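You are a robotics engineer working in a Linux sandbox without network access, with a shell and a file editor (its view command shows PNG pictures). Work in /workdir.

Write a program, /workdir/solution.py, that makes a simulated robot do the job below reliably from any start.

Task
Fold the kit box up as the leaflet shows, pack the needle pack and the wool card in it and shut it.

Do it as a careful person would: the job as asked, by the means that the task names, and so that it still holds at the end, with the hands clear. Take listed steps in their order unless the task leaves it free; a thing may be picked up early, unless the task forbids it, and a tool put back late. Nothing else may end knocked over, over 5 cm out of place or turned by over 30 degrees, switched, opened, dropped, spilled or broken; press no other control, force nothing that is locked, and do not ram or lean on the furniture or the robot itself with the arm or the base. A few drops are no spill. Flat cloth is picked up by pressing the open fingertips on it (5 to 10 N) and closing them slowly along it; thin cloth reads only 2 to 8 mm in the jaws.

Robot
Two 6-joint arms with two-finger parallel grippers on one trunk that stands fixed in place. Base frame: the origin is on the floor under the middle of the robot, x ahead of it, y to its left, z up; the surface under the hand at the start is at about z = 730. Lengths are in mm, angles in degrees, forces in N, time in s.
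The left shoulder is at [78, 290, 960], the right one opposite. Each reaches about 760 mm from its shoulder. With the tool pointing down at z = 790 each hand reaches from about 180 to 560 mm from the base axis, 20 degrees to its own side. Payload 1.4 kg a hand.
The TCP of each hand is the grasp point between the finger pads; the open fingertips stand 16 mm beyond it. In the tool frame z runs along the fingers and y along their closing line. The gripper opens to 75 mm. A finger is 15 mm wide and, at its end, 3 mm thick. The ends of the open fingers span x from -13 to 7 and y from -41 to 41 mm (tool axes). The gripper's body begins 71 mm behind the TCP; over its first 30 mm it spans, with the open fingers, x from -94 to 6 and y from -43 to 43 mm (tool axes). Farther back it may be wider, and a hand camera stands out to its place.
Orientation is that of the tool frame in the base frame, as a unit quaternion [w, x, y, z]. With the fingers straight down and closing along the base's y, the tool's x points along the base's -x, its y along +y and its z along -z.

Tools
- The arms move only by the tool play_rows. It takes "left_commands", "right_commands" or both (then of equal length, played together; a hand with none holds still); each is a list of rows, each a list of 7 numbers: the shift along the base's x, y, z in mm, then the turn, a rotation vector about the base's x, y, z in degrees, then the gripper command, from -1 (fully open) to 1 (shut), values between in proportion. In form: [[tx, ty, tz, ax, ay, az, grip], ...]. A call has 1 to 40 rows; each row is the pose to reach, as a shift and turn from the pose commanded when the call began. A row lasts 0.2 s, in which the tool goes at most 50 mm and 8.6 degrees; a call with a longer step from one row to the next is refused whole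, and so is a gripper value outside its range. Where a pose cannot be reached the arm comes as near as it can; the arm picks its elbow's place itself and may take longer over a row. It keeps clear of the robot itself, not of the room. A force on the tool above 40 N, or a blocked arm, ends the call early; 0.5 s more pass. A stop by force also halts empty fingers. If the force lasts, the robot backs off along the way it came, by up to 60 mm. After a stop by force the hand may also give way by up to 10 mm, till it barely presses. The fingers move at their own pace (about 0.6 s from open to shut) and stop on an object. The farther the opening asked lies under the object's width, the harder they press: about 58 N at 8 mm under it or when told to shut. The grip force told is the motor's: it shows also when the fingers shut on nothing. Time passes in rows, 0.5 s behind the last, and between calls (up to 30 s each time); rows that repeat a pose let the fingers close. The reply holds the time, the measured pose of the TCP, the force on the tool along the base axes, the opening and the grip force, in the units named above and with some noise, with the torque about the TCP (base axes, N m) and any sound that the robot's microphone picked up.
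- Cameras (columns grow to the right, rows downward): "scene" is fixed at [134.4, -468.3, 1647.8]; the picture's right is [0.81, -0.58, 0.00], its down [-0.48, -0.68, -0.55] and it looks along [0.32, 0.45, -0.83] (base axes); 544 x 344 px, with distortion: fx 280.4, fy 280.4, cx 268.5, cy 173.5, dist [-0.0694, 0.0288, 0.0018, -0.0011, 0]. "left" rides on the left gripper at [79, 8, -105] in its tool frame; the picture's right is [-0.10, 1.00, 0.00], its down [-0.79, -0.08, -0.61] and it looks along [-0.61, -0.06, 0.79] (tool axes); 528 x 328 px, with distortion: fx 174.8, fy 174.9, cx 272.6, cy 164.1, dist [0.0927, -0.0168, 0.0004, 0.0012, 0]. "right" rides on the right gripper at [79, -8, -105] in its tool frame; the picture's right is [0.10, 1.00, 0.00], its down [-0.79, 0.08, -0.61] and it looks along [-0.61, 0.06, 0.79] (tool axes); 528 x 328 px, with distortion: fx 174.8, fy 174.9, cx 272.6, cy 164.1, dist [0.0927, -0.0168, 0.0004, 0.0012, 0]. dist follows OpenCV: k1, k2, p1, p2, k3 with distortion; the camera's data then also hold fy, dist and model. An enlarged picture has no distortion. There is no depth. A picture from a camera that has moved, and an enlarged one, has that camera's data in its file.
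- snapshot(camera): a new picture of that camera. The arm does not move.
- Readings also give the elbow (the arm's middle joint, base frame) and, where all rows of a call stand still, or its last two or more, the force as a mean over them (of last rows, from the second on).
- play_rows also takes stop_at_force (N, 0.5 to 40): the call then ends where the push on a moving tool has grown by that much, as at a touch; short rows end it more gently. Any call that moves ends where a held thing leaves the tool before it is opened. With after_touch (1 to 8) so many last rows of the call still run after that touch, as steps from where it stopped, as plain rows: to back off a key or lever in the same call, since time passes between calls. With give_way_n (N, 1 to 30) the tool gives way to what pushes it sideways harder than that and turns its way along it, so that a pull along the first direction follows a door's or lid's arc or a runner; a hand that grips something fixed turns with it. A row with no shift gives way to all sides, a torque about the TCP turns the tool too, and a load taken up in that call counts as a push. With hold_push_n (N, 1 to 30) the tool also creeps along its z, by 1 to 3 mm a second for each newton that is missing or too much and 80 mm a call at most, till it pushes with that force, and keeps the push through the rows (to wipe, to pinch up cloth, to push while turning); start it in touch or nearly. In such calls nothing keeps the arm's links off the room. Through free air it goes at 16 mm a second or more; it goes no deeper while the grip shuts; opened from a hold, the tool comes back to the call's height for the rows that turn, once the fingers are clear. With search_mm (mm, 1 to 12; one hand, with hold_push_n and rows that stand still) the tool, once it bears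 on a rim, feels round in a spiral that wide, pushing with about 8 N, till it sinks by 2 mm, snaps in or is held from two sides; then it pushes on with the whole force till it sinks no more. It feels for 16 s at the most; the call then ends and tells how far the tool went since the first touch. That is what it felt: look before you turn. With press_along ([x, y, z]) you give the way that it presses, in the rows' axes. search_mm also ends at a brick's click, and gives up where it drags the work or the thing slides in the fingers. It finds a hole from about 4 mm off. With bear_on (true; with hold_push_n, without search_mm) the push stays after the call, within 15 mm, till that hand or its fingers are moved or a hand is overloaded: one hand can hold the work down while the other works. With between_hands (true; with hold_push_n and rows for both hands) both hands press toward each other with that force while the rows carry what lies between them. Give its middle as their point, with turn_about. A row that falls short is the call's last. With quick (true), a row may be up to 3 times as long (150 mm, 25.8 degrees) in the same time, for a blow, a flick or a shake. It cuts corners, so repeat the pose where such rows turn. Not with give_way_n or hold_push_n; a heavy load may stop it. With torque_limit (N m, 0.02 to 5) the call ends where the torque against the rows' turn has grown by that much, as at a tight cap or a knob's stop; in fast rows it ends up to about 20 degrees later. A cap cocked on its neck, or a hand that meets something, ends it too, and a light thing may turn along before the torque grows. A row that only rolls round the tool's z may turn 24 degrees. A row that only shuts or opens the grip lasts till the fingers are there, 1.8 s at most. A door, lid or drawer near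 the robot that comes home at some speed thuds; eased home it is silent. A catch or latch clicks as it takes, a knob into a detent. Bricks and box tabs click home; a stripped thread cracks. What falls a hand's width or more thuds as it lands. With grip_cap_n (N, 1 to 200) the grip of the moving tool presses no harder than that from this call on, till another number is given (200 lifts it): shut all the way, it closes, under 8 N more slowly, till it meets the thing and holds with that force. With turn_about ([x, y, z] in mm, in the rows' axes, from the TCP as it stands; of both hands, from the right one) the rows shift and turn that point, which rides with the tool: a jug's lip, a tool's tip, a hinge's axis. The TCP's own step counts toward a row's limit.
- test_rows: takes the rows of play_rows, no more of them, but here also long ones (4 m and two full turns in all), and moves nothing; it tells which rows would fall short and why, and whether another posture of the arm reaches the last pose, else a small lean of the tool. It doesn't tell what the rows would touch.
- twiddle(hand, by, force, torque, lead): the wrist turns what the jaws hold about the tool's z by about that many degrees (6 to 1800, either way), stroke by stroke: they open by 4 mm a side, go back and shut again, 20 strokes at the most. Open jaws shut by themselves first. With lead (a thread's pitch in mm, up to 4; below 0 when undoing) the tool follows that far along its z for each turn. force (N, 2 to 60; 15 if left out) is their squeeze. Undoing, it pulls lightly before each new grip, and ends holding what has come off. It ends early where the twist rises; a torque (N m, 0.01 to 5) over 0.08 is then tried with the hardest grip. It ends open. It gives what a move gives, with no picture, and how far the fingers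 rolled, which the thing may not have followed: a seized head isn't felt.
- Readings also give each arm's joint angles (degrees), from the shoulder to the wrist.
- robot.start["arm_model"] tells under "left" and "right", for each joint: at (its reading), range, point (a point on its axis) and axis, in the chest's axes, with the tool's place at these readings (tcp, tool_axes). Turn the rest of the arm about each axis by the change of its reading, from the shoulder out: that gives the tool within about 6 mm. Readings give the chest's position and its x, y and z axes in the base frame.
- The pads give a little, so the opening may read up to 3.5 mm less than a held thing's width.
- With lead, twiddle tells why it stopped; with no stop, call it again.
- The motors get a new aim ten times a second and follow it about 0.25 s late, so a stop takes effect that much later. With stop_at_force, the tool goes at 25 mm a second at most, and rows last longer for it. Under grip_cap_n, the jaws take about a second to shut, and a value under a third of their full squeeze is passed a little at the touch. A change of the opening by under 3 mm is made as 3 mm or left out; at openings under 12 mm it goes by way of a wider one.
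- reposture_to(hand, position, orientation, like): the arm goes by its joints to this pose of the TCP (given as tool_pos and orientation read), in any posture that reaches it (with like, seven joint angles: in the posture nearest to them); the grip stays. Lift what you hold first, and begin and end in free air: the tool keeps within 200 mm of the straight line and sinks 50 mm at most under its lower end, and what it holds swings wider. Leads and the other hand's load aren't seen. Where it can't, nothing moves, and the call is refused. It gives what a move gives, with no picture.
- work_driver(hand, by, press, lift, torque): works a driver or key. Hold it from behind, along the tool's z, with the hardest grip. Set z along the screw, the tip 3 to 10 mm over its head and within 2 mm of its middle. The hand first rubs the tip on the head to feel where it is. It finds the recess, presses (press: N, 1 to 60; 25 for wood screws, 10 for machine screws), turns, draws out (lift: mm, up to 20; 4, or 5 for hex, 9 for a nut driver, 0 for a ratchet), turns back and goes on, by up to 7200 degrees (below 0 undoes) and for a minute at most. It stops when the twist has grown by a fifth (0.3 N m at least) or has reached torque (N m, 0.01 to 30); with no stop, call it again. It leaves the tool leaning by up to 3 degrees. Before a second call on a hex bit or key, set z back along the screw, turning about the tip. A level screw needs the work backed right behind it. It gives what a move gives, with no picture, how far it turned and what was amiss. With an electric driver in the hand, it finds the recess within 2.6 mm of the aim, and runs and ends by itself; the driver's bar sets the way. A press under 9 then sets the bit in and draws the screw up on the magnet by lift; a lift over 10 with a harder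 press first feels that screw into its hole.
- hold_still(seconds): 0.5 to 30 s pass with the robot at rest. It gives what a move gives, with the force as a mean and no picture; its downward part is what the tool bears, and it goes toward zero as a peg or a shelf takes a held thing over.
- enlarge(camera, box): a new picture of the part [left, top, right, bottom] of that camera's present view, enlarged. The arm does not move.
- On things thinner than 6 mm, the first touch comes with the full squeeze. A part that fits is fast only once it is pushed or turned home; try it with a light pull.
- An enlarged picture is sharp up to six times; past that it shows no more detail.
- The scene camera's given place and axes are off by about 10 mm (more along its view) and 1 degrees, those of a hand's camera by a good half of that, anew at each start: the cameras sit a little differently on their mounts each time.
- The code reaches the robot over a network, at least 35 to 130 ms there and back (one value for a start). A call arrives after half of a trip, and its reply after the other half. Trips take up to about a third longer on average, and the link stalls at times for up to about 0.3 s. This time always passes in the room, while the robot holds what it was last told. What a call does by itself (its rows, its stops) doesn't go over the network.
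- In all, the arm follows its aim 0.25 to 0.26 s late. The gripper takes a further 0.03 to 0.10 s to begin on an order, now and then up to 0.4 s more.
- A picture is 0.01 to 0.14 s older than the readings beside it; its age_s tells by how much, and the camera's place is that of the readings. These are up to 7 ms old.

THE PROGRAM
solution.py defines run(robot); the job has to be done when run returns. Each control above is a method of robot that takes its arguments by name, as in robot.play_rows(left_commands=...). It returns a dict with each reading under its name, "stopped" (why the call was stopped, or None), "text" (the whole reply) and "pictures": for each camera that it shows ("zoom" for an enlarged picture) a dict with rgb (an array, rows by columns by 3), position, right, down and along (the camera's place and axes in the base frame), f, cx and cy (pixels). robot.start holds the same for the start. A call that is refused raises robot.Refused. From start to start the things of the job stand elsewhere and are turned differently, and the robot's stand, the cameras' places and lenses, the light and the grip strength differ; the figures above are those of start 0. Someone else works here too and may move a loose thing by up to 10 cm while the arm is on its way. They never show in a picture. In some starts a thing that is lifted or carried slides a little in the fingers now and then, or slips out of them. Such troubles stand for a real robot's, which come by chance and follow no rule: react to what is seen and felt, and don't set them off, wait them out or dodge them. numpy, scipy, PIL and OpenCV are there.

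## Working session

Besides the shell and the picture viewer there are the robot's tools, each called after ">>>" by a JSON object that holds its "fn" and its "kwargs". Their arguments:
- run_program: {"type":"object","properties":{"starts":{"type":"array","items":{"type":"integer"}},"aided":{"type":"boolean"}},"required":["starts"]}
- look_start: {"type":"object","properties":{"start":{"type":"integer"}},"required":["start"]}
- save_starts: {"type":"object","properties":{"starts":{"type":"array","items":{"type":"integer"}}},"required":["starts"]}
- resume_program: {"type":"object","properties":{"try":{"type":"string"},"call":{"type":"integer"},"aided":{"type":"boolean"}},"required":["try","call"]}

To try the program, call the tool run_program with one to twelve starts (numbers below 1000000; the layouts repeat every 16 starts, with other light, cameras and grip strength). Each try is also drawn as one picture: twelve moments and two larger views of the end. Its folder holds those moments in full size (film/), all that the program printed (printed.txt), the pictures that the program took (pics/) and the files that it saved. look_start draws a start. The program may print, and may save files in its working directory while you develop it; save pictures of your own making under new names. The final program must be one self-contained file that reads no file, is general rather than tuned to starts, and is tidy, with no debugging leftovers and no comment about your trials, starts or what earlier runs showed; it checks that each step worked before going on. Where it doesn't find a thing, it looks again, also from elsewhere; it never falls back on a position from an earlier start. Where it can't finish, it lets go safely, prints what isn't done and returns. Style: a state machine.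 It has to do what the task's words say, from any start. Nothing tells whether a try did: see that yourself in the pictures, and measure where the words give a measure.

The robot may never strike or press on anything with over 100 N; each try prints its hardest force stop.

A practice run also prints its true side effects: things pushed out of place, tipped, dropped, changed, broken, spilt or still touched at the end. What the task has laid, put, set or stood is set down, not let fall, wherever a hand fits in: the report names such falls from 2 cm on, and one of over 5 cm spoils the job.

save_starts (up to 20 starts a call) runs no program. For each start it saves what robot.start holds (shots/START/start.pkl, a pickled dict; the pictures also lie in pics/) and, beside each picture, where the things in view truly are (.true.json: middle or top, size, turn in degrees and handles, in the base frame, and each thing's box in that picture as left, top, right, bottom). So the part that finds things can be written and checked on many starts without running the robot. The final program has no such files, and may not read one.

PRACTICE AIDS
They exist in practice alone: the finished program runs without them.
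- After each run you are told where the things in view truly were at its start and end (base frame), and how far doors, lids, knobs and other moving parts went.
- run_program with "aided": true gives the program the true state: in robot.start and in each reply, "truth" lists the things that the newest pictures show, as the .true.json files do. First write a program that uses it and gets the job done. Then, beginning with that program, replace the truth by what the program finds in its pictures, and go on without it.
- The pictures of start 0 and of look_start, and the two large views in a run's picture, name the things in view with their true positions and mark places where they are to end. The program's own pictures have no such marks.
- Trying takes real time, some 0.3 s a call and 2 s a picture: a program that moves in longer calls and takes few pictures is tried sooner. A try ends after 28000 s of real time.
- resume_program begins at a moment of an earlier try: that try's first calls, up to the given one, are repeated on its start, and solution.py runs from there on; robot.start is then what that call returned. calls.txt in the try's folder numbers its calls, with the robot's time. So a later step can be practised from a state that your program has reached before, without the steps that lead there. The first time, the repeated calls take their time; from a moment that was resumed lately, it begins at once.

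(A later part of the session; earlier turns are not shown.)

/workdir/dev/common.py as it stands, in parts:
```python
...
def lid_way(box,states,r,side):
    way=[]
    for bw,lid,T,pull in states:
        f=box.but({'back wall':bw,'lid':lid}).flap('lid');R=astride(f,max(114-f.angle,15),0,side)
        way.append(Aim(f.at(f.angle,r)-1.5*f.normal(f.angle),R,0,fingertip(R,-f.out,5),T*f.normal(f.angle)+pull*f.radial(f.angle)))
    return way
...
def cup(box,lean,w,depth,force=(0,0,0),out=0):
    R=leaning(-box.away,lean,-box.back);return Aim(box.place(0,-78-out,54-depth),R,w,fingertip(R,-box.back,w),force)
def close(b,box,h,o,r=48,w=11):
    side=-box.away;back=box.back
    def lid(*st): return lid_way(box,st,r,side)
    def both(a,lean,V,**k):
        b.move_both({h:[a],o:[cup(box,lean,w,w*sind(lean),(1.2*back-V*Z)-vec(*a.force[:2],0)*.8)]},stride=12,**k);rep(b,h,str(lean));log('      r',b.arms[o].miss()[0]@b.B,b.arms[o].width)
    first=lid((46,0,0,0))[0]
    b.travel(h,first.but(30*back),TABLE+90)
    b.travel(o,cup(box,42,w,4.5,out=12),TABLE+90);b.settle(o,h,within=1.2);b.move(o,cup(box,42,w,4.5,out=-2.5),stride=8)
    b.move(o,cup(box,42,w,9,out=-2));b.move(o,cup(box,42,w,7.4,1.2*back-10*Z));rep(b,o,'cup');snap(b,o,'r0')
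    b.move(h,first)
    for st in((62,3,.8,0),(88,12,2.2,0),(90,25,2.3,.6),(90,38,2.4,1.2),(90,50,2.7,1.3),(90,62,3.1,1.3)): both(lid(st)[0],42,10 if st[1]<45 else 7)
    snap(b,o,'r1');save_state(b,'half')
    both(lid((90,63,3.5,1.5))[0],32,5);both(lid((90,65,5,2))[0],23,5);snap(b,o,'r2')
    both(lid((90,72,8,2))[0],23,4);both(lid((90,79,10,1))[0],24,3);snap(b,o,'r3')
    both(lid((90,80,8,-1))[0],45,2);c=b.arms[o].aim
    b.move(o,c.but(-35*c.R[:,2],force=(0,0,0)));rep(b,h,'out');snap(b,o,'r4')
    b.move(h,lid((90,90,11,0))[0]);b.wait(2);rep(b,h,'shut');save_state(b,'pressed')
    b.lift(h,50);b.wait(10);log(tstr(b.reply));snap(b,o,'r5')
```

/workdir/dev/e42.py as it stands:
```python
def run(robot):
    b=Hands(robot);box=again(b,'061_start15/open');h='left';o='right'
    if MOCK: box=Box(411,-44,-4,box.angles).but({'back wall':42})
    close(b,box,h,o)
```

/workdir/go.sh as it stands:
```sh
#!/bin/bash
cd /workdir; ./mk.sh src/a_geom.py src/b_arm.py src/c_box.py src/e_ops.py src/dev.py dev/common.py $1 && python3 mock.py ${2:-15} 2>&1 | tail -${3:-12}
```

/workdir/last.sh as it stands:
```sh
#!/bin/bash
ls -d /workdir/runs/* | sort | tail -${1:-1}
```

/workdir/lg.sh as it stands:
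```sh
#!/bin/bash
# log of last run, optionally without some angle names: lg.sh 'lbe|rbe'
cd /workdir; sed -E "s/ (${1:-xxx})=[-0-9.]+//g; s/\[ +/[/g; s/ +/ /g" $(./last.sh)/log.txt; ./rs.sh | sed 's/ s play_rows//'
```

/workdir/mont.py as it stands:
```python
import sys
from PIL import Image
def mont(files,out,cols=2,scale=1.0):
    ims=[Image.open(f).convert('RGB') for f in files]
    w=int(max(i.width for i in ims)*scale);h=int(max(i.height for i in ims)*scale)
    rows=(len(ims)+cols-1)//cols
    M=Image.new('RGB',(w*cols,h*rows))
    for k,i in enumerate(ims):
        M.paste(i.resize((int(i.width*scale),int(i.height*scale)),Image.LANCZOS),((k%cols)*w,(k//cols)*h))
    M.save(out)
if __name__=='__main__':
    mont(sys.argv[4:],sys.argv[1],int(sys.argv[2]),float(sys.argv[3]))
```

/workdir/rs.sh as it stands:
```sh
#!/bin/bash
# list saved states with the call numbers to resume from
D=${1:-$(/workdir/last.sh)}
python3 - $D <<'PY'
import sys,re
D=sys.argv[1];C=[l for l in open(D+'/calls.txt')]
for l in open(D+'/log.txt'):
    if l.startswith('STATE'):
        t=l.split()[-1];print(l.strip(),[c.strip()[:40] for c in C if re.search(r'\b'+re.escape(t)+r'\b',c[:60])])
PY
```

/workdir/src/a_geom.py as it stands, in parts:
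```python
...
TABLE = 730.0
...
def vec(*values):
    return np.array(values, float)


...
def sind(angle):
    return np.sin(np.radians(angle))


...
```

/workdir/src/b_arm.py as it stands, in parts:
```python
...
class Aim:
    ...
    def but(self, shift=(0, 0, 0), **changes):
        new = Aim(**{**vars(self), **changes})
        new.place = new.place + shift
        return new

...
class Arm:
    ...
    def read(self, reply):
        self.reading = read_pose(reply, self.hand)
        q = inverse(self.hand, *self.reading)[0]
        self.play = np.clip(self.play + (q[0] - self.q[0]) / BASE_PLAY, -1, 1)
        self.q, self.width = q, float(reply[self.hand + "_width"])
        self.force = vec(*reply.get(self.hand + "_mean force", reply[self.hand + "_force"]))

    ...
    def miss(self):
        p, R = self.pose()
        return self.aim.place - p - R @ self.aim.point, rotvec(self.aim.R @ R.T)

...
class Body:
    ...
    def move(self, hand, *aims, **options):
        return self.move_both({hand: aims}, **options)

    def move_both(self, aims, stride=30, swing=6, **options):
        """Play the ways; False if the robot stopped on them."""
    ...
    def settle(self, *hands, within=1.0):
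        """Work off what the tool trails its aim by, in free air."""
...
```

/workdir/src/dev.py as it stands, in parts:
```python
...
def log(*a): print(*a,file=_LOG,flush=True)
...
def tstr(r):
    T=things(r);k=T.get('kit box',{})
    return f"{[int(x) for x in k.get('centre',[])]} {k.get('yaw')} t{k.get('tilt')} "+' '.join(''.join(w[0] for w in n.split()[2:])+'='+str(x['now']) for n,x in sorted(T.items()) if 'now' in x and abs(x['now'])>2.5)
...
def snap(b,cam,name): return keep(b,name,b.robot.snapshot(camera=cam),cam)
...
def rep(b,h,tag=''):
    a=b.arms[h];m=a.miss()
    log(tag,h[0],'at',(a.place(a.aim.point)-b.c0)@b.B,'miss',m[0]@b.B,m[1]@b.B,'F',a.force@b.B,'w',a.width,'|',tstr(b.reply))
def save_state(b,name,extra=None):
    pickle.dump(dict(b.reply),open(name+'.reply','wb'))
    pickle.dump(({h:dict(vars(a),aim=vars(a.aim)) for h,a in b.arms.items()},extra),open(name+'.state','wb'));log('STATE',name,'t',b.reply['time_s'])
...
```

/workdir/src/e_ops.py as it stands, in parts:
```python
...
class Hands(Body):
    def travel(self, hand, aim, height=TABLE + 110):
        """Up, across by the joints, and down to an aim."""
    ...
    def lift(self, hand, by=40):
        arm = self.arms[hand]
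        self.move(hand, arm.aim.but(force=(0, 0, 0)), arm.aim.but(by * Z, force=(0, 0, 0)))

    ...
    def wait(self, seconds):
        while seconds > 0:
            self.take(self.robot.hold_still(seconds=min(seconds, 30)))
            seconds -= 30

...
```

>>> {"fn": "resume_program", "kwargs": {"try": "061_start15", "call": 669, "aided": true}}

```text
start 15: the program ran to its end; ended at 1110 s after 31 calls; force stops 0; side effects: kit box lid is still touched; picture: runs/062_start15/film.png
truly, at the start (base frame, mm): kit box middle [443.0, 50.0, 731.0], turned -23.0 degrees; needle pack middle [490.0, -221.0, 740.0], turned -45.0 degrees; kit box inside top [443.0, 52.0, 733.0], turned -23.0 degrees; wool card middle [515.0, 435.0, 739.0], turned -1.0 degrees; kit box left back ear middle [379.0, 187.0, 731.0], turned to 0.0 degrees (shut 90.0, open 0.0); kit box left lid wing middle [427.0, 276.0, 731.0], turned to 0.0 degrees (shut 90.0, open 0.0); kit box back wall middle [482.0, 144.0, 731.0], turned to -0.0 degrees (shut 90.0, open 0.0); kit box left side middle [339.0, 93.0, 731.0], turned to -0.0 degrees (shut 90.0, open 0.0); kit box lid middle [520.0, 234.0, 731.0], turned to 0.0 degrees (shut 90.0, open 0.0); kit box left front ear middle [300.0, -1.0, 731.0], turned to -0.0 degrees (shut 90.0, open 0.0); kit box inner wall middle [381.0, -97.0, 731.0], turned to -0.0 degrees (shut 90.0, open 0.0); kit box wall top middle [392.0, -71.0, 731.0], turned to -0.0 degrees (shut 90.0, open 0.0); kit box front wall middle [403.0, -44.0, 731.0], turned to -0.0 degrees (shut 90.0, open 0.0); kit box lid flap middle [556.0, 319.0, 731.0], turned to 0.0 degrees (shut 90.0, open 0.0); kit box right back ear middle [585.0, 100.0, 731.0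], turned to 0.0 degrees (shut 90.0, open 0.0); kit box right lid wing middle [615.0, 197.0, 731.0], turned to 0.0 degrees (shut 90.0, open 0.0)
truly, at the end (base frame, mm): kit box middle [419.0, -109.0, 731.0], turned -4.0 degrees; needle pack middle [491.0, -242.0, 740.0], turned -34.0 degrees; kit box inside top [419.0, -107.0, 733.0], turned -4.0 degrees; wool card middle [515.0, 435.0, 739.0], turned -1.0 degrees; kit box lid middle [424.0, -24.0, 845.0], turned to 45.6 degrees (shut 90.0, open 0.0); kit box wall top middle [414.0, -182.0, 783.0], turned to 82.6 degrees (shut 90.0, open 0.0); kit box lid flap middle [422.0, -59.0, 926.0], turned to 40.3 degrees (shut 90.0, open 0.0); kit box inner wall middle [414.0, -178.0, 758.0], turned to 96.5 degrees (shut 90.0, open 0.0); kit box front wall middle [414.0, -185.0, 757.0], turned to 89.5 degrees (shut 90.0, open 0.0); kit box left front ear middle [357.0, -178.0, 757.0], turned to 89.6 degrees (shut 90.0, open 0.0); kit box right lid wing middle [505.0, -49.0, 843.0], turned to 90.0 degrees (shut 90.0, open 0.0); kit box left lid wing middle [340.0, -38.0, 843.0], turned to 86.7 degrees (shut 90.0, open 0.0); kit box left side middle [332.0, -103.0, 757.0], turned to 89.5 degrees (shut 90.0, open 0.0); kit box right side middle [505.0, -114.0, 757.0], turned to 89.4 degrees (shut 90.0, open 0.0); kit box back wall middle [425.0, -19.0, 753.0], turned to 58.9 degrees (shut 90.0, open 0.0); kit box right back ear middle [482.0, -40.0, 757.0], turned to 91.4 degrees (shut 90.0, open 0.0)
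truly, parts that move: kit box left back ear turns from 90 (shut) to 0 (open) degrees: 0 at the start, 0 to 156.7 on the way, 91 at the end; kit box left lid wing turns from 90 (shut) to 0 (open) degrees: 0 at the start, 0 to 165 on the way, 86.7 at the end; kit box back wall turns from 90 (shut) to 0 (open) degrees: -0 at the start, -1.1 to 90.6 on the way, 58.9 at the end; kit box left side turns from 90 (shut) to 0 (open) degrees: -0 at the start, -0 to 90.2 on the way, 89.5 at the end; kit box lid turns from 90 (shut) to 0 (open) degrees: 0 at the start, -1.1 to 74.5 on the way, 45.6 at the end; kit box left front ear turns from 90 (shut) to 0 (open) degrees: -0 at the start, -0 to 89.6 on the way, 89.6 at the end; kit box inner wall turns from 90 (shut) to 0 (open) degrees: -0 at the start, -0 to 98.5 on the way, 96.5 at the end; kit box wall top turns from 90 (shut) to 0 (open) degrees: -0 at the start, -0 to 82.6 on the way, 82.6 at the end
```

```bash
cd /workdir && ./lg.sh 'lfe|rfe|fw|ls|rs|lbe|rbe|rlw|iw|llw' | cut -c1-190; d=$(./last.sh); python3 mont.py v/a.png 3 0.9 $d/r[0-5].png
```

```text
cup r at [0.7 -77.2 43.1] miss [-0.7 -0.8 3.5] [0.4 0.7 -0.2] F [-0.9 1.4 7.1] w 11.6 | [411, -42, 732] -4.0 t1 bw=40.7 lf=68.9 wt=81.2
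42 l at [-0. 120.5 91.2] miss [0. 1.6 -1.8] [1. -0.4 0.2] F [-0.5 0.2 -0.3] w 0.0 | [411, -43, 732] -4.0 t1 bw=63.6 lf=68.9 wt=81.3
 r [-0.4 -0.4 3.8] 11.6
42 l at [-0.1 67.2 100.4] miss [0.1 4.2 -0.4] [1.9 -0.1 -0.4] F [-2.1 2.5 0.6] w 0.0 | [411, -43, 734] -4.0 t2 bw=90.5 l=7.6 lf=68.9 wt=81.7
 r [-0.3 -0.7 3.6] 11.6
42 l at [0.1 59.1 99.3] miss [-0.1 -1.6 -2.6] [0.5 -0.2 -0.6] F [-1.1 3.8 0.7] w 0.0 | [411, -43, 734] -4.0 t2 bw=90.6 l=16.5 lf=68.9 wt=81.7
 r [-0.4 -0.4 3.6] 11.6
42 l at [-0. 48.1 93.3] miss [0. 0.1 -2. ] [0.6 -0.2 -0.6] F [-2. 3.2 1.2] w 0.0 | [411, -43, 733] -4.0 t1 bw=90.6 l=32.3 lf=68.9 wt=81.7
 r [-0.1 -0.7 3.7] 11.6
42 l at [0.2 40.1 84.4] miss [-0.2 0.6 0.1] [0.5 -0.2 -0.5] F [-2.6 4.3 1.5] w 0.0 | [411, -43, 732] -4.0 t1 bw=90.6 l=47.3 lf=68.9 wt=81.8
 r [-0. -1.3 2.7] 11.6
42 l at [-0.1 34.9 77. ] miss [0.1 -0.1 -0.7] [0.6 -0.3 -0.3] F [-0.1 2.3 2.2] w 0.0 | [411, -43, 732] -4.0 t1 bw=90.5 l=58.3 lf=68.9 wt=81.8
 r [-0.1 -1.3 2.7] 11.6
STATE half t 1086.2
32 l at [0. 33.4 75.7] miss [-0. 1. -0.1] [0.6 -0.2 -0.4] F [-2. 5. 5.] w 0.0 | [411, -43, 731] -4.0 t0 bw=90.5 l=59.8 lf=75.8 wt=82.4
 r [-0.4 -2.6 3.7] 11.6
23 l at [-0.1 33.1 76.2] miss [0.1 0.6 -2.1] [0.7 -0.2 -0.5] F [-0.5 3.7 5.5] w 0.0 | [411, -43, 731] -4.0 t0 bw=90.5 l=58.9 lf=87.9 wt=82.4
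 r [-0.4 -2.7 5. ] 11.2
23 l at [-0.4 30.6 72. ] miss [0.4 0.7 -3.2] [0.6 -0.1 -0.3] F [1.3 5.6 9.7] w 0.0 | [411, -43, 731] -4.0 t0 bw=90.5 l=63.5 lf=92.6 wt=82.6
 r [-0.4 -3. 4.9] 11.2
24 l at [-0.8 31.4 70.5] miss [0.8 -1.7 -7.3] [0.4 -0.2 -0.3] F [1.1 4.3 15.6] w 0.0 | [411, -43, 731] -4.0 t0 bw=90.5 l=63.7 lf=91.9 wt=82.6
 r [0.3 -3.9 5. ] 11.2
45 l at [-1.4 31.9 68.6] miss [1.4 -2.4 -6.3] [0.3 -0.3 -0.3] F [0.3 0.9 11.4] w 0.0 | [411, -43, 731] -4.0 t0 bw=90.1 l=66.5 lf=76.6 wt=82.6
 r [0.2 -2.9 2.4] 12.2
NOTE stopped in row 2 (right hand): the held thing left the tool; the commanded pose is now the measured one []
out l at [-1.3 27.8 67.6] miss [1.3 1.7 -5.3] [1.5 -0.6 -0.2] F [-0.5 0.6 4.8] w 0.0 | [411, -45, 731] -4.0 t0 bw=90.5 l=71.2 lf=27.8 wt=82.6
shut l at [-1.7 28.5 64.8] miss [1.7 -0. -10.8] [1.4 -0.6 -0.2] F [2.5 -0.5 8.4] w 0.0 | [411, -44, 731] -4.0 t0 bw=89.5 l=74.5 lf=18.0 wt=82.6
STATE pressed t 1098.1
[419, -109, 731] -4.0 t0 bw=58.9 l=45.6 lf=40.3 wt=82.6
STATE half t 1086.2 ['684 1086.2']
STATE pressed t 1098.1 ['697 1098.1 s hold_still']
```

View /workdir/v/a.png

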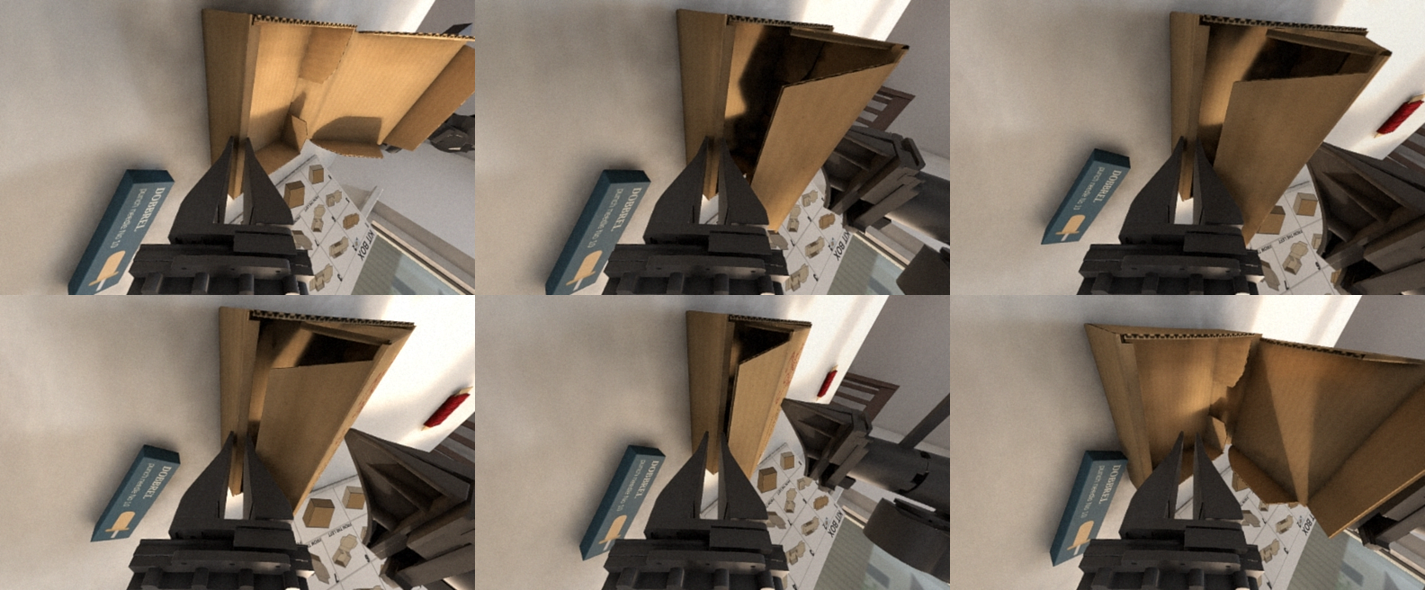

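```bash
cd /workdir && python3 - <<'E'
s=open('dev/common.py').read()
s=s[:s.index('def close(')]+'''def close(b,box,h,o,r=65,w=13):
    side=-box.away;back=box.back
    def lid(*st): return lid_way(box,st,r,side)
    def both(a,lean,V,**k):
        b.move_both({h:[a],o:[cup(box,lean,w,w*sind(lean),(1.2*back-V*Z)-vec(*a.force[:2],0)*.8)]},stride=12,**k);rep(b,h,str(lean));log('      r',b.arms[o].miss()[0]@b.B,b.arms[o].width)
    first=lid((46,0,0,0))[0]
    b.travel(h,first.but(30*back),TABLE+90)
    b.travel(o,cup(box,42,w,5.7,out=12),TABLE+90);b.settle(o,h,within=1.2);b.move(o,cup(box,42,w,5.7,out=-2.5),stride=8)
    b.move(o,cup(box,42,w,10,out=-2));b.move(o,cup(box,42,w,8.7,1.2*back-10*Z));rep(b,o,'cup');snap(b,o,'r0')
    b.move(h,first)
    for st in((62,3,.7,0),(88,12,1.9,0),(90,25,2,.6),(90,38,2,1.1),(90,50,2.2,1.2),(90,62,2.6,1.2)): both(lid(st)[0],42,10 if st[1]<45 else 7)
    snap(b,o,'r1');save_state(b,'half')
    both(lid((90,63,3.5,1))[0],32,5);both(lid((90,66,7,1))[0],20,4);snap(b,o,'r2')
    both(lid((90,72,13,0))[0],20,3);both(lid((90,77,18,-1))[0],23,2);both(lid((90,80,18,-1))[0],28,2);snap(b,o,'r3')
    both(lid((90,81,9,-1))[0],47,0);c=b.arms[o].aim
    b.move(o,c.but(-35*c.R[:,2],force=(0,0,0)));rep(b,h,'out');snap(b,o,'r4');save_state(b,'in')
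    b.move(h,lid((90,89,6,0))[0]);b.wait(2);rep(b,h,'shut');save_state(b,'pressed')
    b.lift(h,50);log(tstr(b.reply));b.wait(30);log(tstr(b.reply));snap(b,o,'r5')
'''
open('dev/common.py','w').write(s)
E
./go.sh dev/e42.py 061_start15/open
```

```text
mock ok 25 calls
```

>>> {"fn": "resume_program", "kwargs": {"try": "061_start15", "call": 669, "aided": true}}

```text
start 15: the program ran to its end; ended at 1135 s after 35 calls; force stops 0; side effects: none; picture: runs/063_start15/film.png
truly, at the start (base frame, mm): kit box middle [443.0, 50.0, 731.0], turned -23.0 degrees; needle pack middle [490.0, -221.0, 740.0], turned -45.0 degrees; kit box inside top [443.0, 52.0, 733.0], turned -23.0 degrees; wool card middle [515.0, 435.0, 739.0], turned -1.0 degrees; kit box left back ear middle [379.0, 187.0, 731.0], turned to 0.0 degrees (shut 90.0, open 0.0); kit box left lid wing middle [427.0, 276.0, 731.0], turned to 0.0 degrees (shut 90.0, open 0.0); kit box back wall middle [482.0, 144.0, 731.0], turned to -0.0 degrees (shut 90.0, open 0.0); kit box left side middle [339.0, 93.0, 731.0], turned to -0.0 degrees (shut 90.0, open 0.0); kit box lid middle [520.0, 234.0, 731.0], turned to 0.0 degrees (shut 90.0, open 0.0); kit box left front ear middle [300.0, -1.0, 731.0], turned to -0.0 degrees (shut 90.0, open 0.0); kit box inner wall middle [381.0, -97.0, 731.0], turned to -0.0 degrees (shut 90.0, open 0.0); kit box wall top middle [392.0, -71.0, 731.0], turned to -0.0 degrees (shut 90.0, open 0.0); kit box front wall middle [403.0, -44.0, 731.0], turned to -0.0 degrees (shut 90.0, open 0.0); kit box lid flap middle [556.0, 319.0, 731.0], turned to 0.0 degrees (shut 90.0, open 0.0); kit box right back ear middle [585.0, 100.0, 731.0], turned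 to 0.0 degrees (shut 90.0, open 0.0); kit box right lid wing middle [615.0, 197.0, 731.0], turned to 0.0 degrees (shut 90.0, open 0.0)
truly, at the end (base frame, mm): kit box middle [407.0, -36.0, 731.0], turned -4.0 degrees; needle pack middle [489.0, -231.0, 740.0], turned -39.0 degrees; wool card middle [515.0, 435.0, 739.0], turned -1.0 degrees; kit box wall top middle [402.0, -109.0, 783.0], turned to 81.9 degrees (shut 90.0, open 0.0); kit box front wall middle [402.0, -112.0, 757.0], turned to 89.5 degrees (shut 90.0, open 0.0); kit box inner wall middle [402.0, -105.0, 758.0], turned to 97.2 degrees (shut 90.0, open 0.0); kit box lid middle [407.0, -29.0, 779.0], turned to 95.0 degrees (shut 90.0, open 0.0); kit box lid flap middle [403.0, -101.0, 755.0], turned to 84.8 degrees (shut 90.0, open 0.0); kit box back wall middle [412.0, 42.0, 757.0], turned to 87.7 degrees (shut 90.0, open 0.0); kit box right side middle [493.0, -41.0, 757.0], turned to 89.7 degrees (shut 90.0, open 0.0); kit box left lid wing middle [325.0, -26.0, 760.0], turned to 88.0 degrees (shut 90.0, open 0.0); kit box left back ear middle [353.0, 41.0, 757.0], turned to 89.5 degrees (shut 90.0, open 0.0); kit box left side middle [320.0, -30.0, 757.0], turned to 89.7 degrees (shut 90.0, open 0.0); box leaflet middle [790.0, 76.0, 863.0], turned -92.0 degrees
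truly, parts that move: kit box left back ear turns from 90 (shut) to 0 (open) degrees: 0 at the start, 0 to 90.4 on the way, 89.5 at the end; kit box left lid wing turns from 90 (shut) to 0 (open) degrees: 0 at the start, 0 to 88 on the way, 88 at the end; kit box back wall turns from 90 (shut) to 0 (open) degrees: -0 at the start, -0 to 90.5 on the way, 87.7 at the end; kit box left side turns from 90 (shut) to 0 (open) degrees: -0 at the start, -0 to 89.7 on the way, 89.7 at the end; kit box lid turns from 90 (shut) to 0 (open) degrees: 0 at the start, 0 to 95 on the way, 95 at the end; kit box left front ear turns from 90 (shut) to 0 (open) degrees: -0 at the start, -0 to 89.6 on the way, 89.6 at the end; kit box inner wall turns from 90 (shut) to 0 (open) degrees: -0 at the start, -0 to 97.9 on the way, 97.2 at the end; kit box wall top turns from 90 (shut) to 0 (open) degrees: -0 at the start, -0 to 81.9 on the way, 81.9 at the end
```

```bash
cd /workdir && ./lg.sh 'lfe|rfe|fw|ls|rs|lbe|rbe|rlw|iw|llw' | cut -c1-190; d=$(./last.sh); python3 mont.py v/a.png 3 0.9 $d/r[0-5].png
```

```text
cup r at [3.5 -77.7 40.6] miss [-3.5 -0.3 4.7] [0.8 1. -0.1] F [-0.7 2.3 5.7] w 13.5 | [411, -41, 733] -4.0 t1 bw=40.3 lf=68.9 wt=81.2
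42 l at [2.6 128. 110.8] miss [-2.6 1.3 -6. ] [1.3 0.5 -0.4] F [0.4 -0.1 -0.9] w 0.0 | [411, -42, 734] -4.0 t2 bw=62.6 lf=68.9 wt=81.2
 r [-3.1 -0.2 5. ] 13.5
42 l at [2.7 59.9 123.9] miss [-2.7 8.5 -7.2] [2.3 1. -0.9] F [-2.6 1.8 -0.4] w 0.0 | [411, -42, 737] -4.0 t4 bw=90.5 l=7.8 lf=68.9 wt=81.2
 r [-2.4 0.5 5.6] 13.5
42 l at [3. 45.3 123.5] miss [-3. 5.1 -11.4] [1.8 1.1 -1.2] F [-0.4 1. 1.1] w 0.0 | [411, -42, 739] -4.0 t6 bw=90.5 l=18.5 lf=68.9 wt=81.2
 r [-1.7 0.6 5.9] 13.5
42 l at [2.6 32.3 115.4] miss [-2.6 5.3 -10.7] [1.8 1. -1.1] F [-3.9 4.3 0.2] w 0.0 | [411, -42, 739] -4.0 t6 bw=90.5 l=32.3 lf=68.9 wt=81.2
 r [-1.9 0.9 5.9] 13.5
42 l at [2.8 21.8 105.6] miss [-2.8 5.8 -10.2] [2.2 1. -1. ] F [-3.9 3.6 1.1] w 0.0 | [411, -42, 739] -4.0 t6 bw=90.5 l=46.0 lf=68.9 wt=81.2
 r [-1.8 -0.3 5. ] 13.9
42 l at [2.6 13.7 93.5] miss [-2.6 6.1 -9.2] [2. 1.1 -0.7] F [-0.6 1.7 2. ] w 0.0 | [410, -42, 739] -4.0 t6 bw=90.5 l=59.1 lf=68.9 wt=81.2
 r [-1.8 -0.3 5. ] 13.9
STATE half t 1088.1
32 l at [4.3 13.7 91.1] miss [-4.3 5.6 -7.8] [1.6 1.5 -0.9] F [0.2 3.2 3.9] w 0.0 | [411, -42, 731] -4.0 t0 bw=90.5 l=57.6 lf=69.9 wt=81.7
 r [-2. -3.7 5.7] 13.5
NOTE stopped in row 2 (right hand): the held thing left the tool; the commanded pose is now the measured one []
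20 l at [4. 9.5 83.2] miss [-4. 8.3 -2.9] [1.6 1.3 -0.9] F [-1.5 3.2 4.6] w 0.0 | [411, -41, 731] -4.0 t0 bw=90.5 l=64.6 lf=97.0 wt=81.8
 r [0.6 -4.1 8.9] 12.9
20 l at [0.4 8.1 58. ] miss [-0.4 7. 16. ] [-0.1 0.1 -0.6] F [0.6 1.1 4.9] w 0.0 | [408, -38, 731] -4.0 t0 bw=88.9 l=86.4 lf=103.8 wt=81.9
 r [3.4 -7. 8.9] 12.9
23 l at [-0.6 10.3 51.8] miss [0.6 3.2 16.8] [-0.6 0.1 -0.6] F [0.5 0.2 13.9] w 0.0 | [408, -37, 731] -4.0 t0 bw=87.4 l=91.5 lf=102.9 wt=81.9
 r [3.7 -7.8 8.1] 12.9
28 l at [-0.9 10.4 51.4] miss [0.9 2.3 13.9] [-0.7 0. -0.8] F [1.4 -0. 18.4] w 0.0 | [408, -37, 731] -4.0 t0 bw=87.3 l=91.4 lf=104.5 wt=81.9
 r [3. -7.4 7.8] 13.9
NOTE stopped in row 4 (right hand): the held thing left the tool; the commanded pose is now the measured one []
47 l at [-2.3 13.4 48.9] miss [2.3 -0.8 15.3] [-1.3 -0.1 -0.9] F [1.4 -0.3 6.6] w 0.0 | [407, -36, 731] -4.0 t0 bw=87.7 l=95.0 lf=84.8 wt=81.9
 r [2.6 -6.5 -0.5] 12.2
out l at [-2.3 13.4 48.9] miss [2.3 -0.8 15.3] [-1.3 -0.1 -0.9] F [2.7 -0.3 6.7] w 0.0 | [407, -36, 731] -4.0 t0 bw=87.7 l=95.0 lf=84.8 wt=81.9
STATE in t 1099.0
shut l at [-1.7 13.4 49.1] miss [1.7 -1.9 6. ] [-1. -0.1 -1. ] F [1.8 -0.8 6.5] w 0.0 | [407, -36, 731] -4.0 t0 bw=87.7 l=95.0 lf=84.8 wt=81.9
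STATE pressed t 1102.6
[407, -36, 731] -4.0 t0 bw=87.7 l=95.0 lf=84.8 wt=81.9
[407, -36, 731] -4.0 t0 bw=87.7 l=95.0 lf=84.8 wt=81.9
STATE half t 1088.1 ['686 1088.1']
STATE in t 1099.0 ['698 1099.0']
STATE pressed t 1102.6 ['701 1102.6 s hold_still']
```

View /workdir/v/a.png

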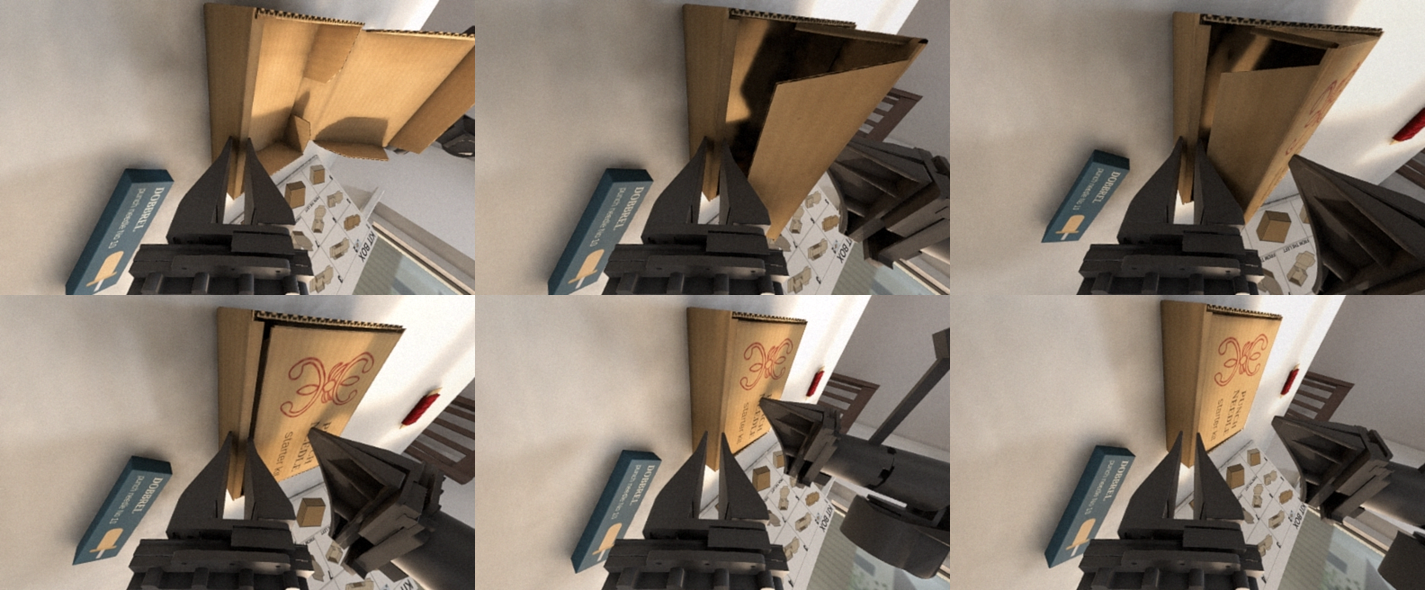

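```bash
cd /workdir && cat dev/lib0.py dev/model0.py t4.py | cut -c1-220; ls runs/009_start15 runs/009_start15/pics | head -60
```

```text
import numpy as np, cv2, json, pickle, time
from scipy.spatial.transform import Rotation as Ro
from PIL import Image
np.set_printoptions(precision=1,suppress=True,linewidth=200)
def rot(axis,deg):
    a=np.asarray(axis,float);return Ro.from_rotvec(a/np.linalg.norm(a)*np.radians(deg)).as_matrix()
def quatR(q): return Ro.from_quat([q[1],q[2],q[3],q[0]]).as_matrix()
def rvec(R): return np.degrees(Ro.from_matrix(R).as_rotvec())
def vecR(v): return Ro.from_rotvec(np.radians(v)).as_matrix()
X,Y,Z=np.eye(3)
DOWN=np.diag([-1.,1,-1])
def frame(z,y):
    z=np.asarray(z,float);z=z/np.linalg.norm(z);y=np.asarray(y,float);y=y-z*(y@z);y/=np.linalg.norm(y)
    return np.column_stack([np.cross(y,z),y,z])
class Bot:
    def __init__(s,robot):
        s.r=robot;s.last=robot.start;s.log=[]
        s.cmd={h:[np.array(robot.start[h+'_tool_pos'],float),quatR(robot.start[h+'_orientation'])] for h in('left','right')}
        s.grip={h:1-2*robot.start[h+'_width']/75 for h in s.cmd}
        s.grip={h:float(np.clip(g,-1,1)) for h,g in s.grip.items()}
        s.n=0
    def pose(s,h): return np.array(s.last[h+'_tool_pos'],float),quatR(s.last[h+'_orientation'])
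    def path(s,h,way,step=30,ang=7):
        p,R=s.cmd[h];g=s.grip[h];out=[]
        for w in way:
            p2=p if w[0] is None else np.asarray(w[0],float);R2=R if w[1] is None else w[1];g2=g if len(w)<3 or w[2] is None else 1-2*w[2]/75
            rv=rvec(R2@R.T);n=max(1,int(np.ceil(max(np.linalg.norm(p2-p)/step,np.linalg.norm(rv)/ang))))
            for k in range(1,n+1): out.append((p+(p2-p)*k/n,vecR(rv*k/n)@R,g2))
            p,R,g=p2,R2,g2
        return out
    def play(s,paths,**kw):
        n=max(len(v) for v in paths.values())
        paths={h:v+[v[-1]]*(n-len(v)) for h,v in paths.items()}
        for i in range(0,n,40):
            args={}
            for h,v in paths.items():
                p0,R0=s.cmd[h]
                args[h+'_commands']=[[*map(float,p-p0),*map(float,rvec(R@R0.T)),float(g)] for p,R,g in v[i:i+40]]
            s.last=s.r.play_rows(**args,**kw);s.log.append({**{k:v for k,v in s.last.items() if k!='pictures'},'cmd':{h:v[min(i+39,n-1)] for h,v in paths.items()}});pickle.dump(s.log,open('log.pkl','wb'))
            for h,v in paths.items():
                p,R,g=v[min(i+39,n-1)];s.cmd[h]=[p,R];s.grip[h]=g
            odd=[l for l in s.last['text'].split('\n') if not l.startswith(('time_s','left_','right_','chest ','left joints allow','right joints allow'))]
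            if odd: print('NOTE',odd)
            if s.last['stopped']:
                print('STOPPED',s.last['stopped'])
                for h in paths: s.cmd[h]=list(s.pose(h))
                break
        return s.last
    def go(s,h,p=None,R=None,w=None,step=30,ang=7,**kw): return s.play({h:s.path(h,[(p,R,w)],step,ang)},**kw)
    def rep(s,h,tag=''):
        p,R=s.pose(h);l=s.last
        print(tag,h,'t',l['time_s'],'p',p,'dp',p-s.cmd[h][0],'dR',rvec(R@s.cmd[h][1].T),'F',l[h+'_force'],'M',l[h+'_moment'],'w',l[h+'_width'],l[h+'_gripper_force'],'q',np.delete(l[h+'_joint angles'],2))
    def keep(s,name,r,key):
        p=r['pictures'][key];Image.fromarray(p['rgb']).save(name+'.png')
        pickle.dump({'pic':p,'r':{k:v for k,v in r.items() if k!='pictures'},'last':{k:v for k,v in s.last.items() if k!='pictures'}},open(name+'.pkl','wb'));return r
    def snap(s,cam,name): return s.keep(name,s.r.snapshot(camera=cam),cam)
    def zoom(s,cam,box,name): return s.keep(name,s.r.enlarge(camera=cam,box=[int(b) for b in box]),'zoom')
    def zoomat(s,P,half,name):
        c=s.r.start['pictures']['scene'] if not hasattr(s,'scene') else s.scene
        u,v=project(c,np.array([P]))[0];d=(np.array(P)-c['position'])@c['along'];h=half*c['f']/d
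        H,W=c['rgb'].shape[:2]
        return s.zoom('scene',[max(0,u-h*1.58),max(0,v-h),min(W,u+h*1.58),min(H,v+h)],name)
def project(c,P):
    Q=(np.asarray(P,float)-c['position'])@np.array([c['right'],c['down'],c['along']]).T
    x,y=Q[:,0]/Q[:,2],Q[:,1]/Q[:,2]
    if c.get('dist') is not None:
        k1,k2,p1,p2,k3=c['dist'];r2=x*x+y*y;f=1+k1*r2+k2*r2*r2+k3*r2**3
        x,y=x*f+2*p1*x*y+p2*(r2+2*x*x),y*f+p1*(r2+2*y*y)+2*p2*x*y
    return np.column_stack([c['f']*x+c['cx'],c.get('fy',c['f'])*y+c['cy']])
def truth(b,r=None):
    r=r or b.last;t=r['truth'];t=t['things'] if isinstance(t,dict) else t
    if not hasattr(b,'T'): b.T={}
    for x in t: b.T[x['name']]=x
    return {x['name']:x for x in t}
def tshow(b,tag='',r=None):
    T=truth(b,r);k=T.get('kit box',{})
    print('   ',tag,k.get('centre'),k.get('yaw'),k.get('tilt'),{''.join(w[0] for w in n.split()[2:]):x['now'] for n,x in sorted(T.items()) if 'now' in x and abs(x['now'])>0.5})
_LOG=open('log.txt','w')
_print=print
def print(*a): _print(*a,file=_LOG,flush=True)
def _rep(s,h,tag=''):
    p,R=s.pose(h);l=s.last;tip=p+16*R[:,2]
    if hasattr(s,'B'): 
        c=s.cmd[h][0]+16*s.cmd[h][1][:,2]
        print(tag,h[0],'tip',(tip-s.c0)@s.B,'d',(tip-c)@s.B,'dR',rvec(R@s.cmd[h][1].T)@s.B,'F',np.array(l[h+'_force'])@s.B,'w',l[h+'_width'],tstr(s))
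Bot.rep=_rep
def tstr(b,r=None):
    T=truth(b,r);k=T.get('kit box',{})
    return f"{[int(x) for x in k.get('centre',[])]} {k.get('yaw')} t{k.get('tilt')} "+' '.join(''.join(w[0] for w in n.split()[2:])+'='+str(x['now']) for n,x in sorted(T.items()) if 'now' in x and abs(x['now'])>0.5)
def tshow(b,tag='',r=None): print('   ',tag,tstr(b,r))
def _tip(s,h,p,R,w=None,off=(0,0,16),**k):
    R=s.B@R;return s.go(h,s.c0+s.B@np.array(p,float)-R@np.array(off,float),R,w,**k)
Bot.tip=_tip

def _calib(s,h,name,fit=True):
    d=s.snap(h,name);c=d['pictures'][h];x,e,n=fit_flat(c,s.B,s.c0+[0,0,1.5],draw=name+'f.png')
    p,R=s.pose(h);Q=vecR(x[3:]);pt=x[:3]+c['position']+Q@(p-c['position'])
    print('calib',h,x,round(e,2),n,'tcp err',(pt-p)@s.B)
    return pt-p,Q
Bot.calib=_calib
T=3.0;TABLE=730.
def _m(p): return [(-u,v) for u,v in p][::-1]
_side=[(86.5,-73.4),(137.5,-73.4),(137.5,73.4),(86.5,73.4)]
_fe=[(89.8,-132.3),(126,-132.3),(135.7,-113),(135.7,-73.4),(89.8,-73.4)]
_be=[(90,73.4),(136,73.4),(136,111.3),(125.7,131),(90,131)]
_wg=[(82,133.5),(83.3,133.5),(91.3,135.4),(99.5,141),(107.6,150.4),(116.6,163.8),(125.3,180.3),(125.6,246.6),(82,263.4)]
PANELS={ # name: parent, pivot, axis, outline
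 'floor':(None,(0,0),(1,0),[(-86.5,-76.5),(86.5,-76.5),(86.5,76.5),(-86.5,76.5)]),
 'left side':('floor',(-86.5,0),(0,1),_m(_side)),'right side':('floor',(86.5,0),(0,-1),_side),
 'left front ear':('left side',(0,-73.4),(-1,0),_m(_fe)),'right front ear':('right side',(0,-73.4),(-1,0),_fe),
 'left back ear':('left side',(0,73.4),(1,0),_m(_be)),'right back ear':('right side',(0,73.4),(1,0),_be),
 'front wall':('floor',(0,-76.5),(-1,0),[(-88.2,-127.5),(88.2,-127.5),(88.2,-76.5),(-88.2,-76.5)]),
 'wall top':('front wall',(0,-127.5),(-1,0),[(-84.2,-134.5),(84.2,-134.5),(84.2,-127.5),(-84.2,-127.5)]),
 'inner wall':('wall top',(0,-134.5),(-1,0),[(-80.5,-182),(-65,-182),(-63.5,-184.9),(-32,-184.9),(-30,-182),(30,-182),(32,-184.9),(63.5,-184.9),(65,-182),(80.5,-182),(83.8,-134.5),(-83.8,-134.5)]),
 'back wall':('floor',(0,76.5),(1,0),[(-86.5,76.5),(86.5,76.5),(86.5,127.5),(-86.5,127.5)]),
 'lid':('back wall',(0,127.5),(1,0),[(-83.3,127.5),(83.3,127.5),(83.3,270.5),(-83.3,270.5)]),
 'left lid wing':('lid',(-82,0),(0,1),_m(_wg)),'right lid wing':('lid',(82,0),(0,-1),_wg),
 'lid flap':('lid',(0,270.5),(1,0),[(-77.4,270.5),(77.4,270.5),(66,312.5),(-66,312.5)])}
def frames(ang,R0=np.eye(3),t0=np.array([0,0,1.5])):
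    F={}
    for n,(par,pv,ax,_) in PANELS.items():
        if par is None: F[n]=(R0,t0);continue
        R,t=F[par];Q=rot([*ax,0],ang.get(n,0));p=np.array([*pv,0.]);F[n]=(R@Q,t+R@(p-Q@p))
    return F
def flat_edges(step=4):
    P=[];N=[]
    polys=[np.array(v[3],np.float32) for v in PANELS.values()]
    for pl in polys:
        for a,b in zip(pl,np.roll(pl,-1,0)):
            L=np.linalg.norm(b-a)
            if L<6: continue
            d=(b-a)/L;n=np.array([d[1],-d[0]])
            for s in np.linspace(2,L-2,max(2,int(L/step))):
                p=a+d*s
                if any(cv2.pointPolygonTest(o,tuple(map(float,p+n*k)),False)>=0 for o in polys for k in(1,3,5,7)): continue
                P.append(p);N.append(n)
    return np.array(P),np.array(N)
def moved(c,x):
    Q=vecR(x[3:6]);d=dict(c);d['position']=c['position']+x[:3]
    for k in('right','down','along'): d[k]=Q@c[k]
    return d
def fit_flat(c,R0,t0,x=None,ranges=(20,14,10,6,4,3,2,2),draw=None):
    from scipy.ndimage import map_coordinates
    im=cv2.GaussianBlur(c['rgb'].astype('f4'),(0,0),0.7)+3
    ch=(im[...,0]-im[...,2])/im.sum(2);lum=im.sum(2)/3
    P,N=flat_edges();H,W=ch.shape;x=np.zeros(6) if x is None else x.copy()
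    N3=np.c_[N,0*N[:,0]]@R0.T;P3=np.c_[P,0*P[:,0]]@R0.T+t0
    facing=((c['position']-P3)*N3).sum(1)>0
    P3=P3+np.where(facing,-1.5,1.5)[:,None]*Z;D3=np.cross(Z,N3)
    for r in ranges:
        cc=moved(c,x);uv=project(cc,P3);d=project(cc,P3+D3)-uv;n=np.c_[d[:,1],-d[:,0]];n/=np.linalg.norm(n,axis=1)[:,None]
        n*=np.sign(((project(cc,P3+N3)-uv)*n).sum(1))[:,None]
        dep=(P3-cc['position'])@cc['along'];ok=(dep>0.4*np.linalg.norm(P3-cc['position'],axis=1))&(uv[:,0]>3)&(uv[:,0]<W-4)&(uv[:,1]>3)&(uv[:,1]<H-4)
        s=np.arange(-r-2,r+2.1,0.5);S=uv[:,None]+n[:,None]*s[None,:,None]
        v=map_coordinates(ch,[S[...,1],S[...,0]],order=1,mode='nearest');l=map_coordinates(lum,[S[...,1],S[...,0]],order=1,mode='nearest')
        g=v[:,:-4]-v[:,4:];g[(l[:,4:]<75)|(l[:,:-4]<40)]=0;s=s[2:-2];k=np.clip(g.argmax(1),1,len(s)-2);i=np.arange(len(k))
        den=g[i,k-1]-2*g[i,k]+g[i,k+1];off=s[k]+0.25*(g[i,k-1]-g[i,k+1])/np.minimum(den,-1e-6)
        ok&=(g[i,k]>0.035)&(abs(off)<r+.5);tgt=uv+n*off[:,None]
        for it in range(4):
            f=lambda x:((project(moved(c,x),P3[ok])-tgt[ok])*n[ok]).sum(1)
            e=f(x);J=np.column_stack([(f(x+1e-3*np.eye(6)[j])-e)/1e-3 for j in range(6)]);w=1/(1+(e/max(0.5,r/4))**2)
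            Lm=np.diag(1/np.array([10,10,10,4,4,4.])**2)
            x-=np.linalg.solve(J.T@(J*w[:,None])+Lm,J.T@(w*e)+Lm@x)
    if draw:
        o=cv2.resize(c['rgb'],None,fx=2,fy=2)
        for p in project(moved(c,x),P3[ok]): cv2.circle(o,tuple(int(a*2+.5) for a in p),1,(0,0,255),-1)
        Image.fromarray(o).save(draw)
    return x,np.median(abs(e)),ok.sum()
for f in['lib0','kin','model0']: exec(open(f'dev/{f}.py').read())
print=_print
exec(open('src/a_geom.py').read());exec(open('src/b_arm.py').read())
np.set_printoptions(precision=2)
out=pickle.load(open('cal.pkl','rb'))
def tips(c,pred):
    g=c['rgb'].astype('f4').max(2);res=[]
    for u,v in pred:
        u0,v0=int(u)-22,int(v)-22;w=g[v0:v0+50,u0:u0+45];lo=np.percentile(w,5);hi=np.median(w[:12]);k=8
        W=cv2.resize(w,None,fx=k,fy=k,interpolation=cv2.INTER_CUBIC)<lo+.55*(hi-lo)
        n,lab,st,_=cv2.connectedComponentsWithStats(W.astype('u1'));i=1+np.argmax(st[1:,4]);yy,xx=np.nonzero(lab==i);t=yy.min()
        res.append([u0+(xx[yy<t+k*1.5].mean()+.5)/k-.5,v0+t/k-.5])
    return np.array(res)
CAL={}
for (D,h),L in out.items():
    a=Arm.__new__(Arm);a.hand=h;obs=[];tp=[]
    for i,l in enumerate(L):
        c=l['c'];q=inverse(h,l['p'],l['R'])[0];A=np.array([c['right'],c['down'],c['along']]).T
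        mt=l['R'].T@(c['position']-l['p']);mR=l['R'].T@A
        if i and l['e']<.4 and l['n']>150: obs.append((q,np.sign(l['q'][0]-L[i-1]['q'][0]),mt,mR,c['position']+l['x'][:3],vecR(l['x'][3:])@A))
        if i%4!=3:
            c=pickle.load(open(f'{D}{h}{i:02d}.pkl','rb'))['pic'];P=np.array([[6,-38.5,16],[6,38.5,16]]);tp.append(tips(c,project(c,l['p']+P@l['R'].T)))
    tp=np.median(tp,0);mt=np.mean([o[2] for o in obs],0);mR=Ro.from_matrix([o[3] for o in obs]).mean().as_matrix()
    def res(z,wt):
        o=[];t=mt+z[12:15];M=turn(z[15:])@mR
        for q,pl,_,_,P,A in obs:
            p,R=a.true_pose(q,pl,z);v=vec(0,0,250);o.append(np.r_[p+R@t+R@M@v-P-A@v,rotvec(R@M@A.T)*4])
        cc=dict(c,position=t,right=M[:,0],down=M[:,1],along=M[:,2])
        e=(project(cc,np.array([[5.5,-39.6,15.5],[5.5,39.6,15.5]]))-tp).ravel()
        return np.r_[np.ravel(o),e*wt,z/np.array([2]*6+[8]*3+[1]*3+[6]*3+[.7]*3)]
    for wt in(0,5):
        r=least_squares(res,np.zeros(18),args=(wt,));e=r.fun[:-22].reshape(-1,6)
        print(D,h,mt,np.sqrt((e**2).mean(0)),r.x,res(r.x,1)[-22:-18])
    CAL[D,h]=r.x
pickle.dump(CAL,open('cal2.pkl','wb'))
runs/009_start15:
calls.txt
film
film.png
left00.pkl
left00.png
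left01.pkl
left01.png
left02.pkl
left02.png
left03.pkl
left03.png
left04.pkl
left04.png
left05.pkl
left05.png
left06.pkl
left06.png
left07.pkl
left07.png
left08.pkl
left08.png
left09.pkl
left09.png
left10.pkl
left10.png
left11.pkl
left11.png
left12.pkl
left12.png
left13.pkl
left13.png
left14.pkl
left14.png
left15.pkl
left15.png
left16.pkl
left16.png
left17.pkl
left17.png
left18.pkl
left18.png
left19.pkl
left19.png
left20.pkl
left20.png
left21.pkl
left21.png
log.pkl
log.txt
pics
printed.txt
right00.pkl
right00.png
right01.pkl
right01.png
right02.pkl
right02.png
right03.pkl
right03.png
```

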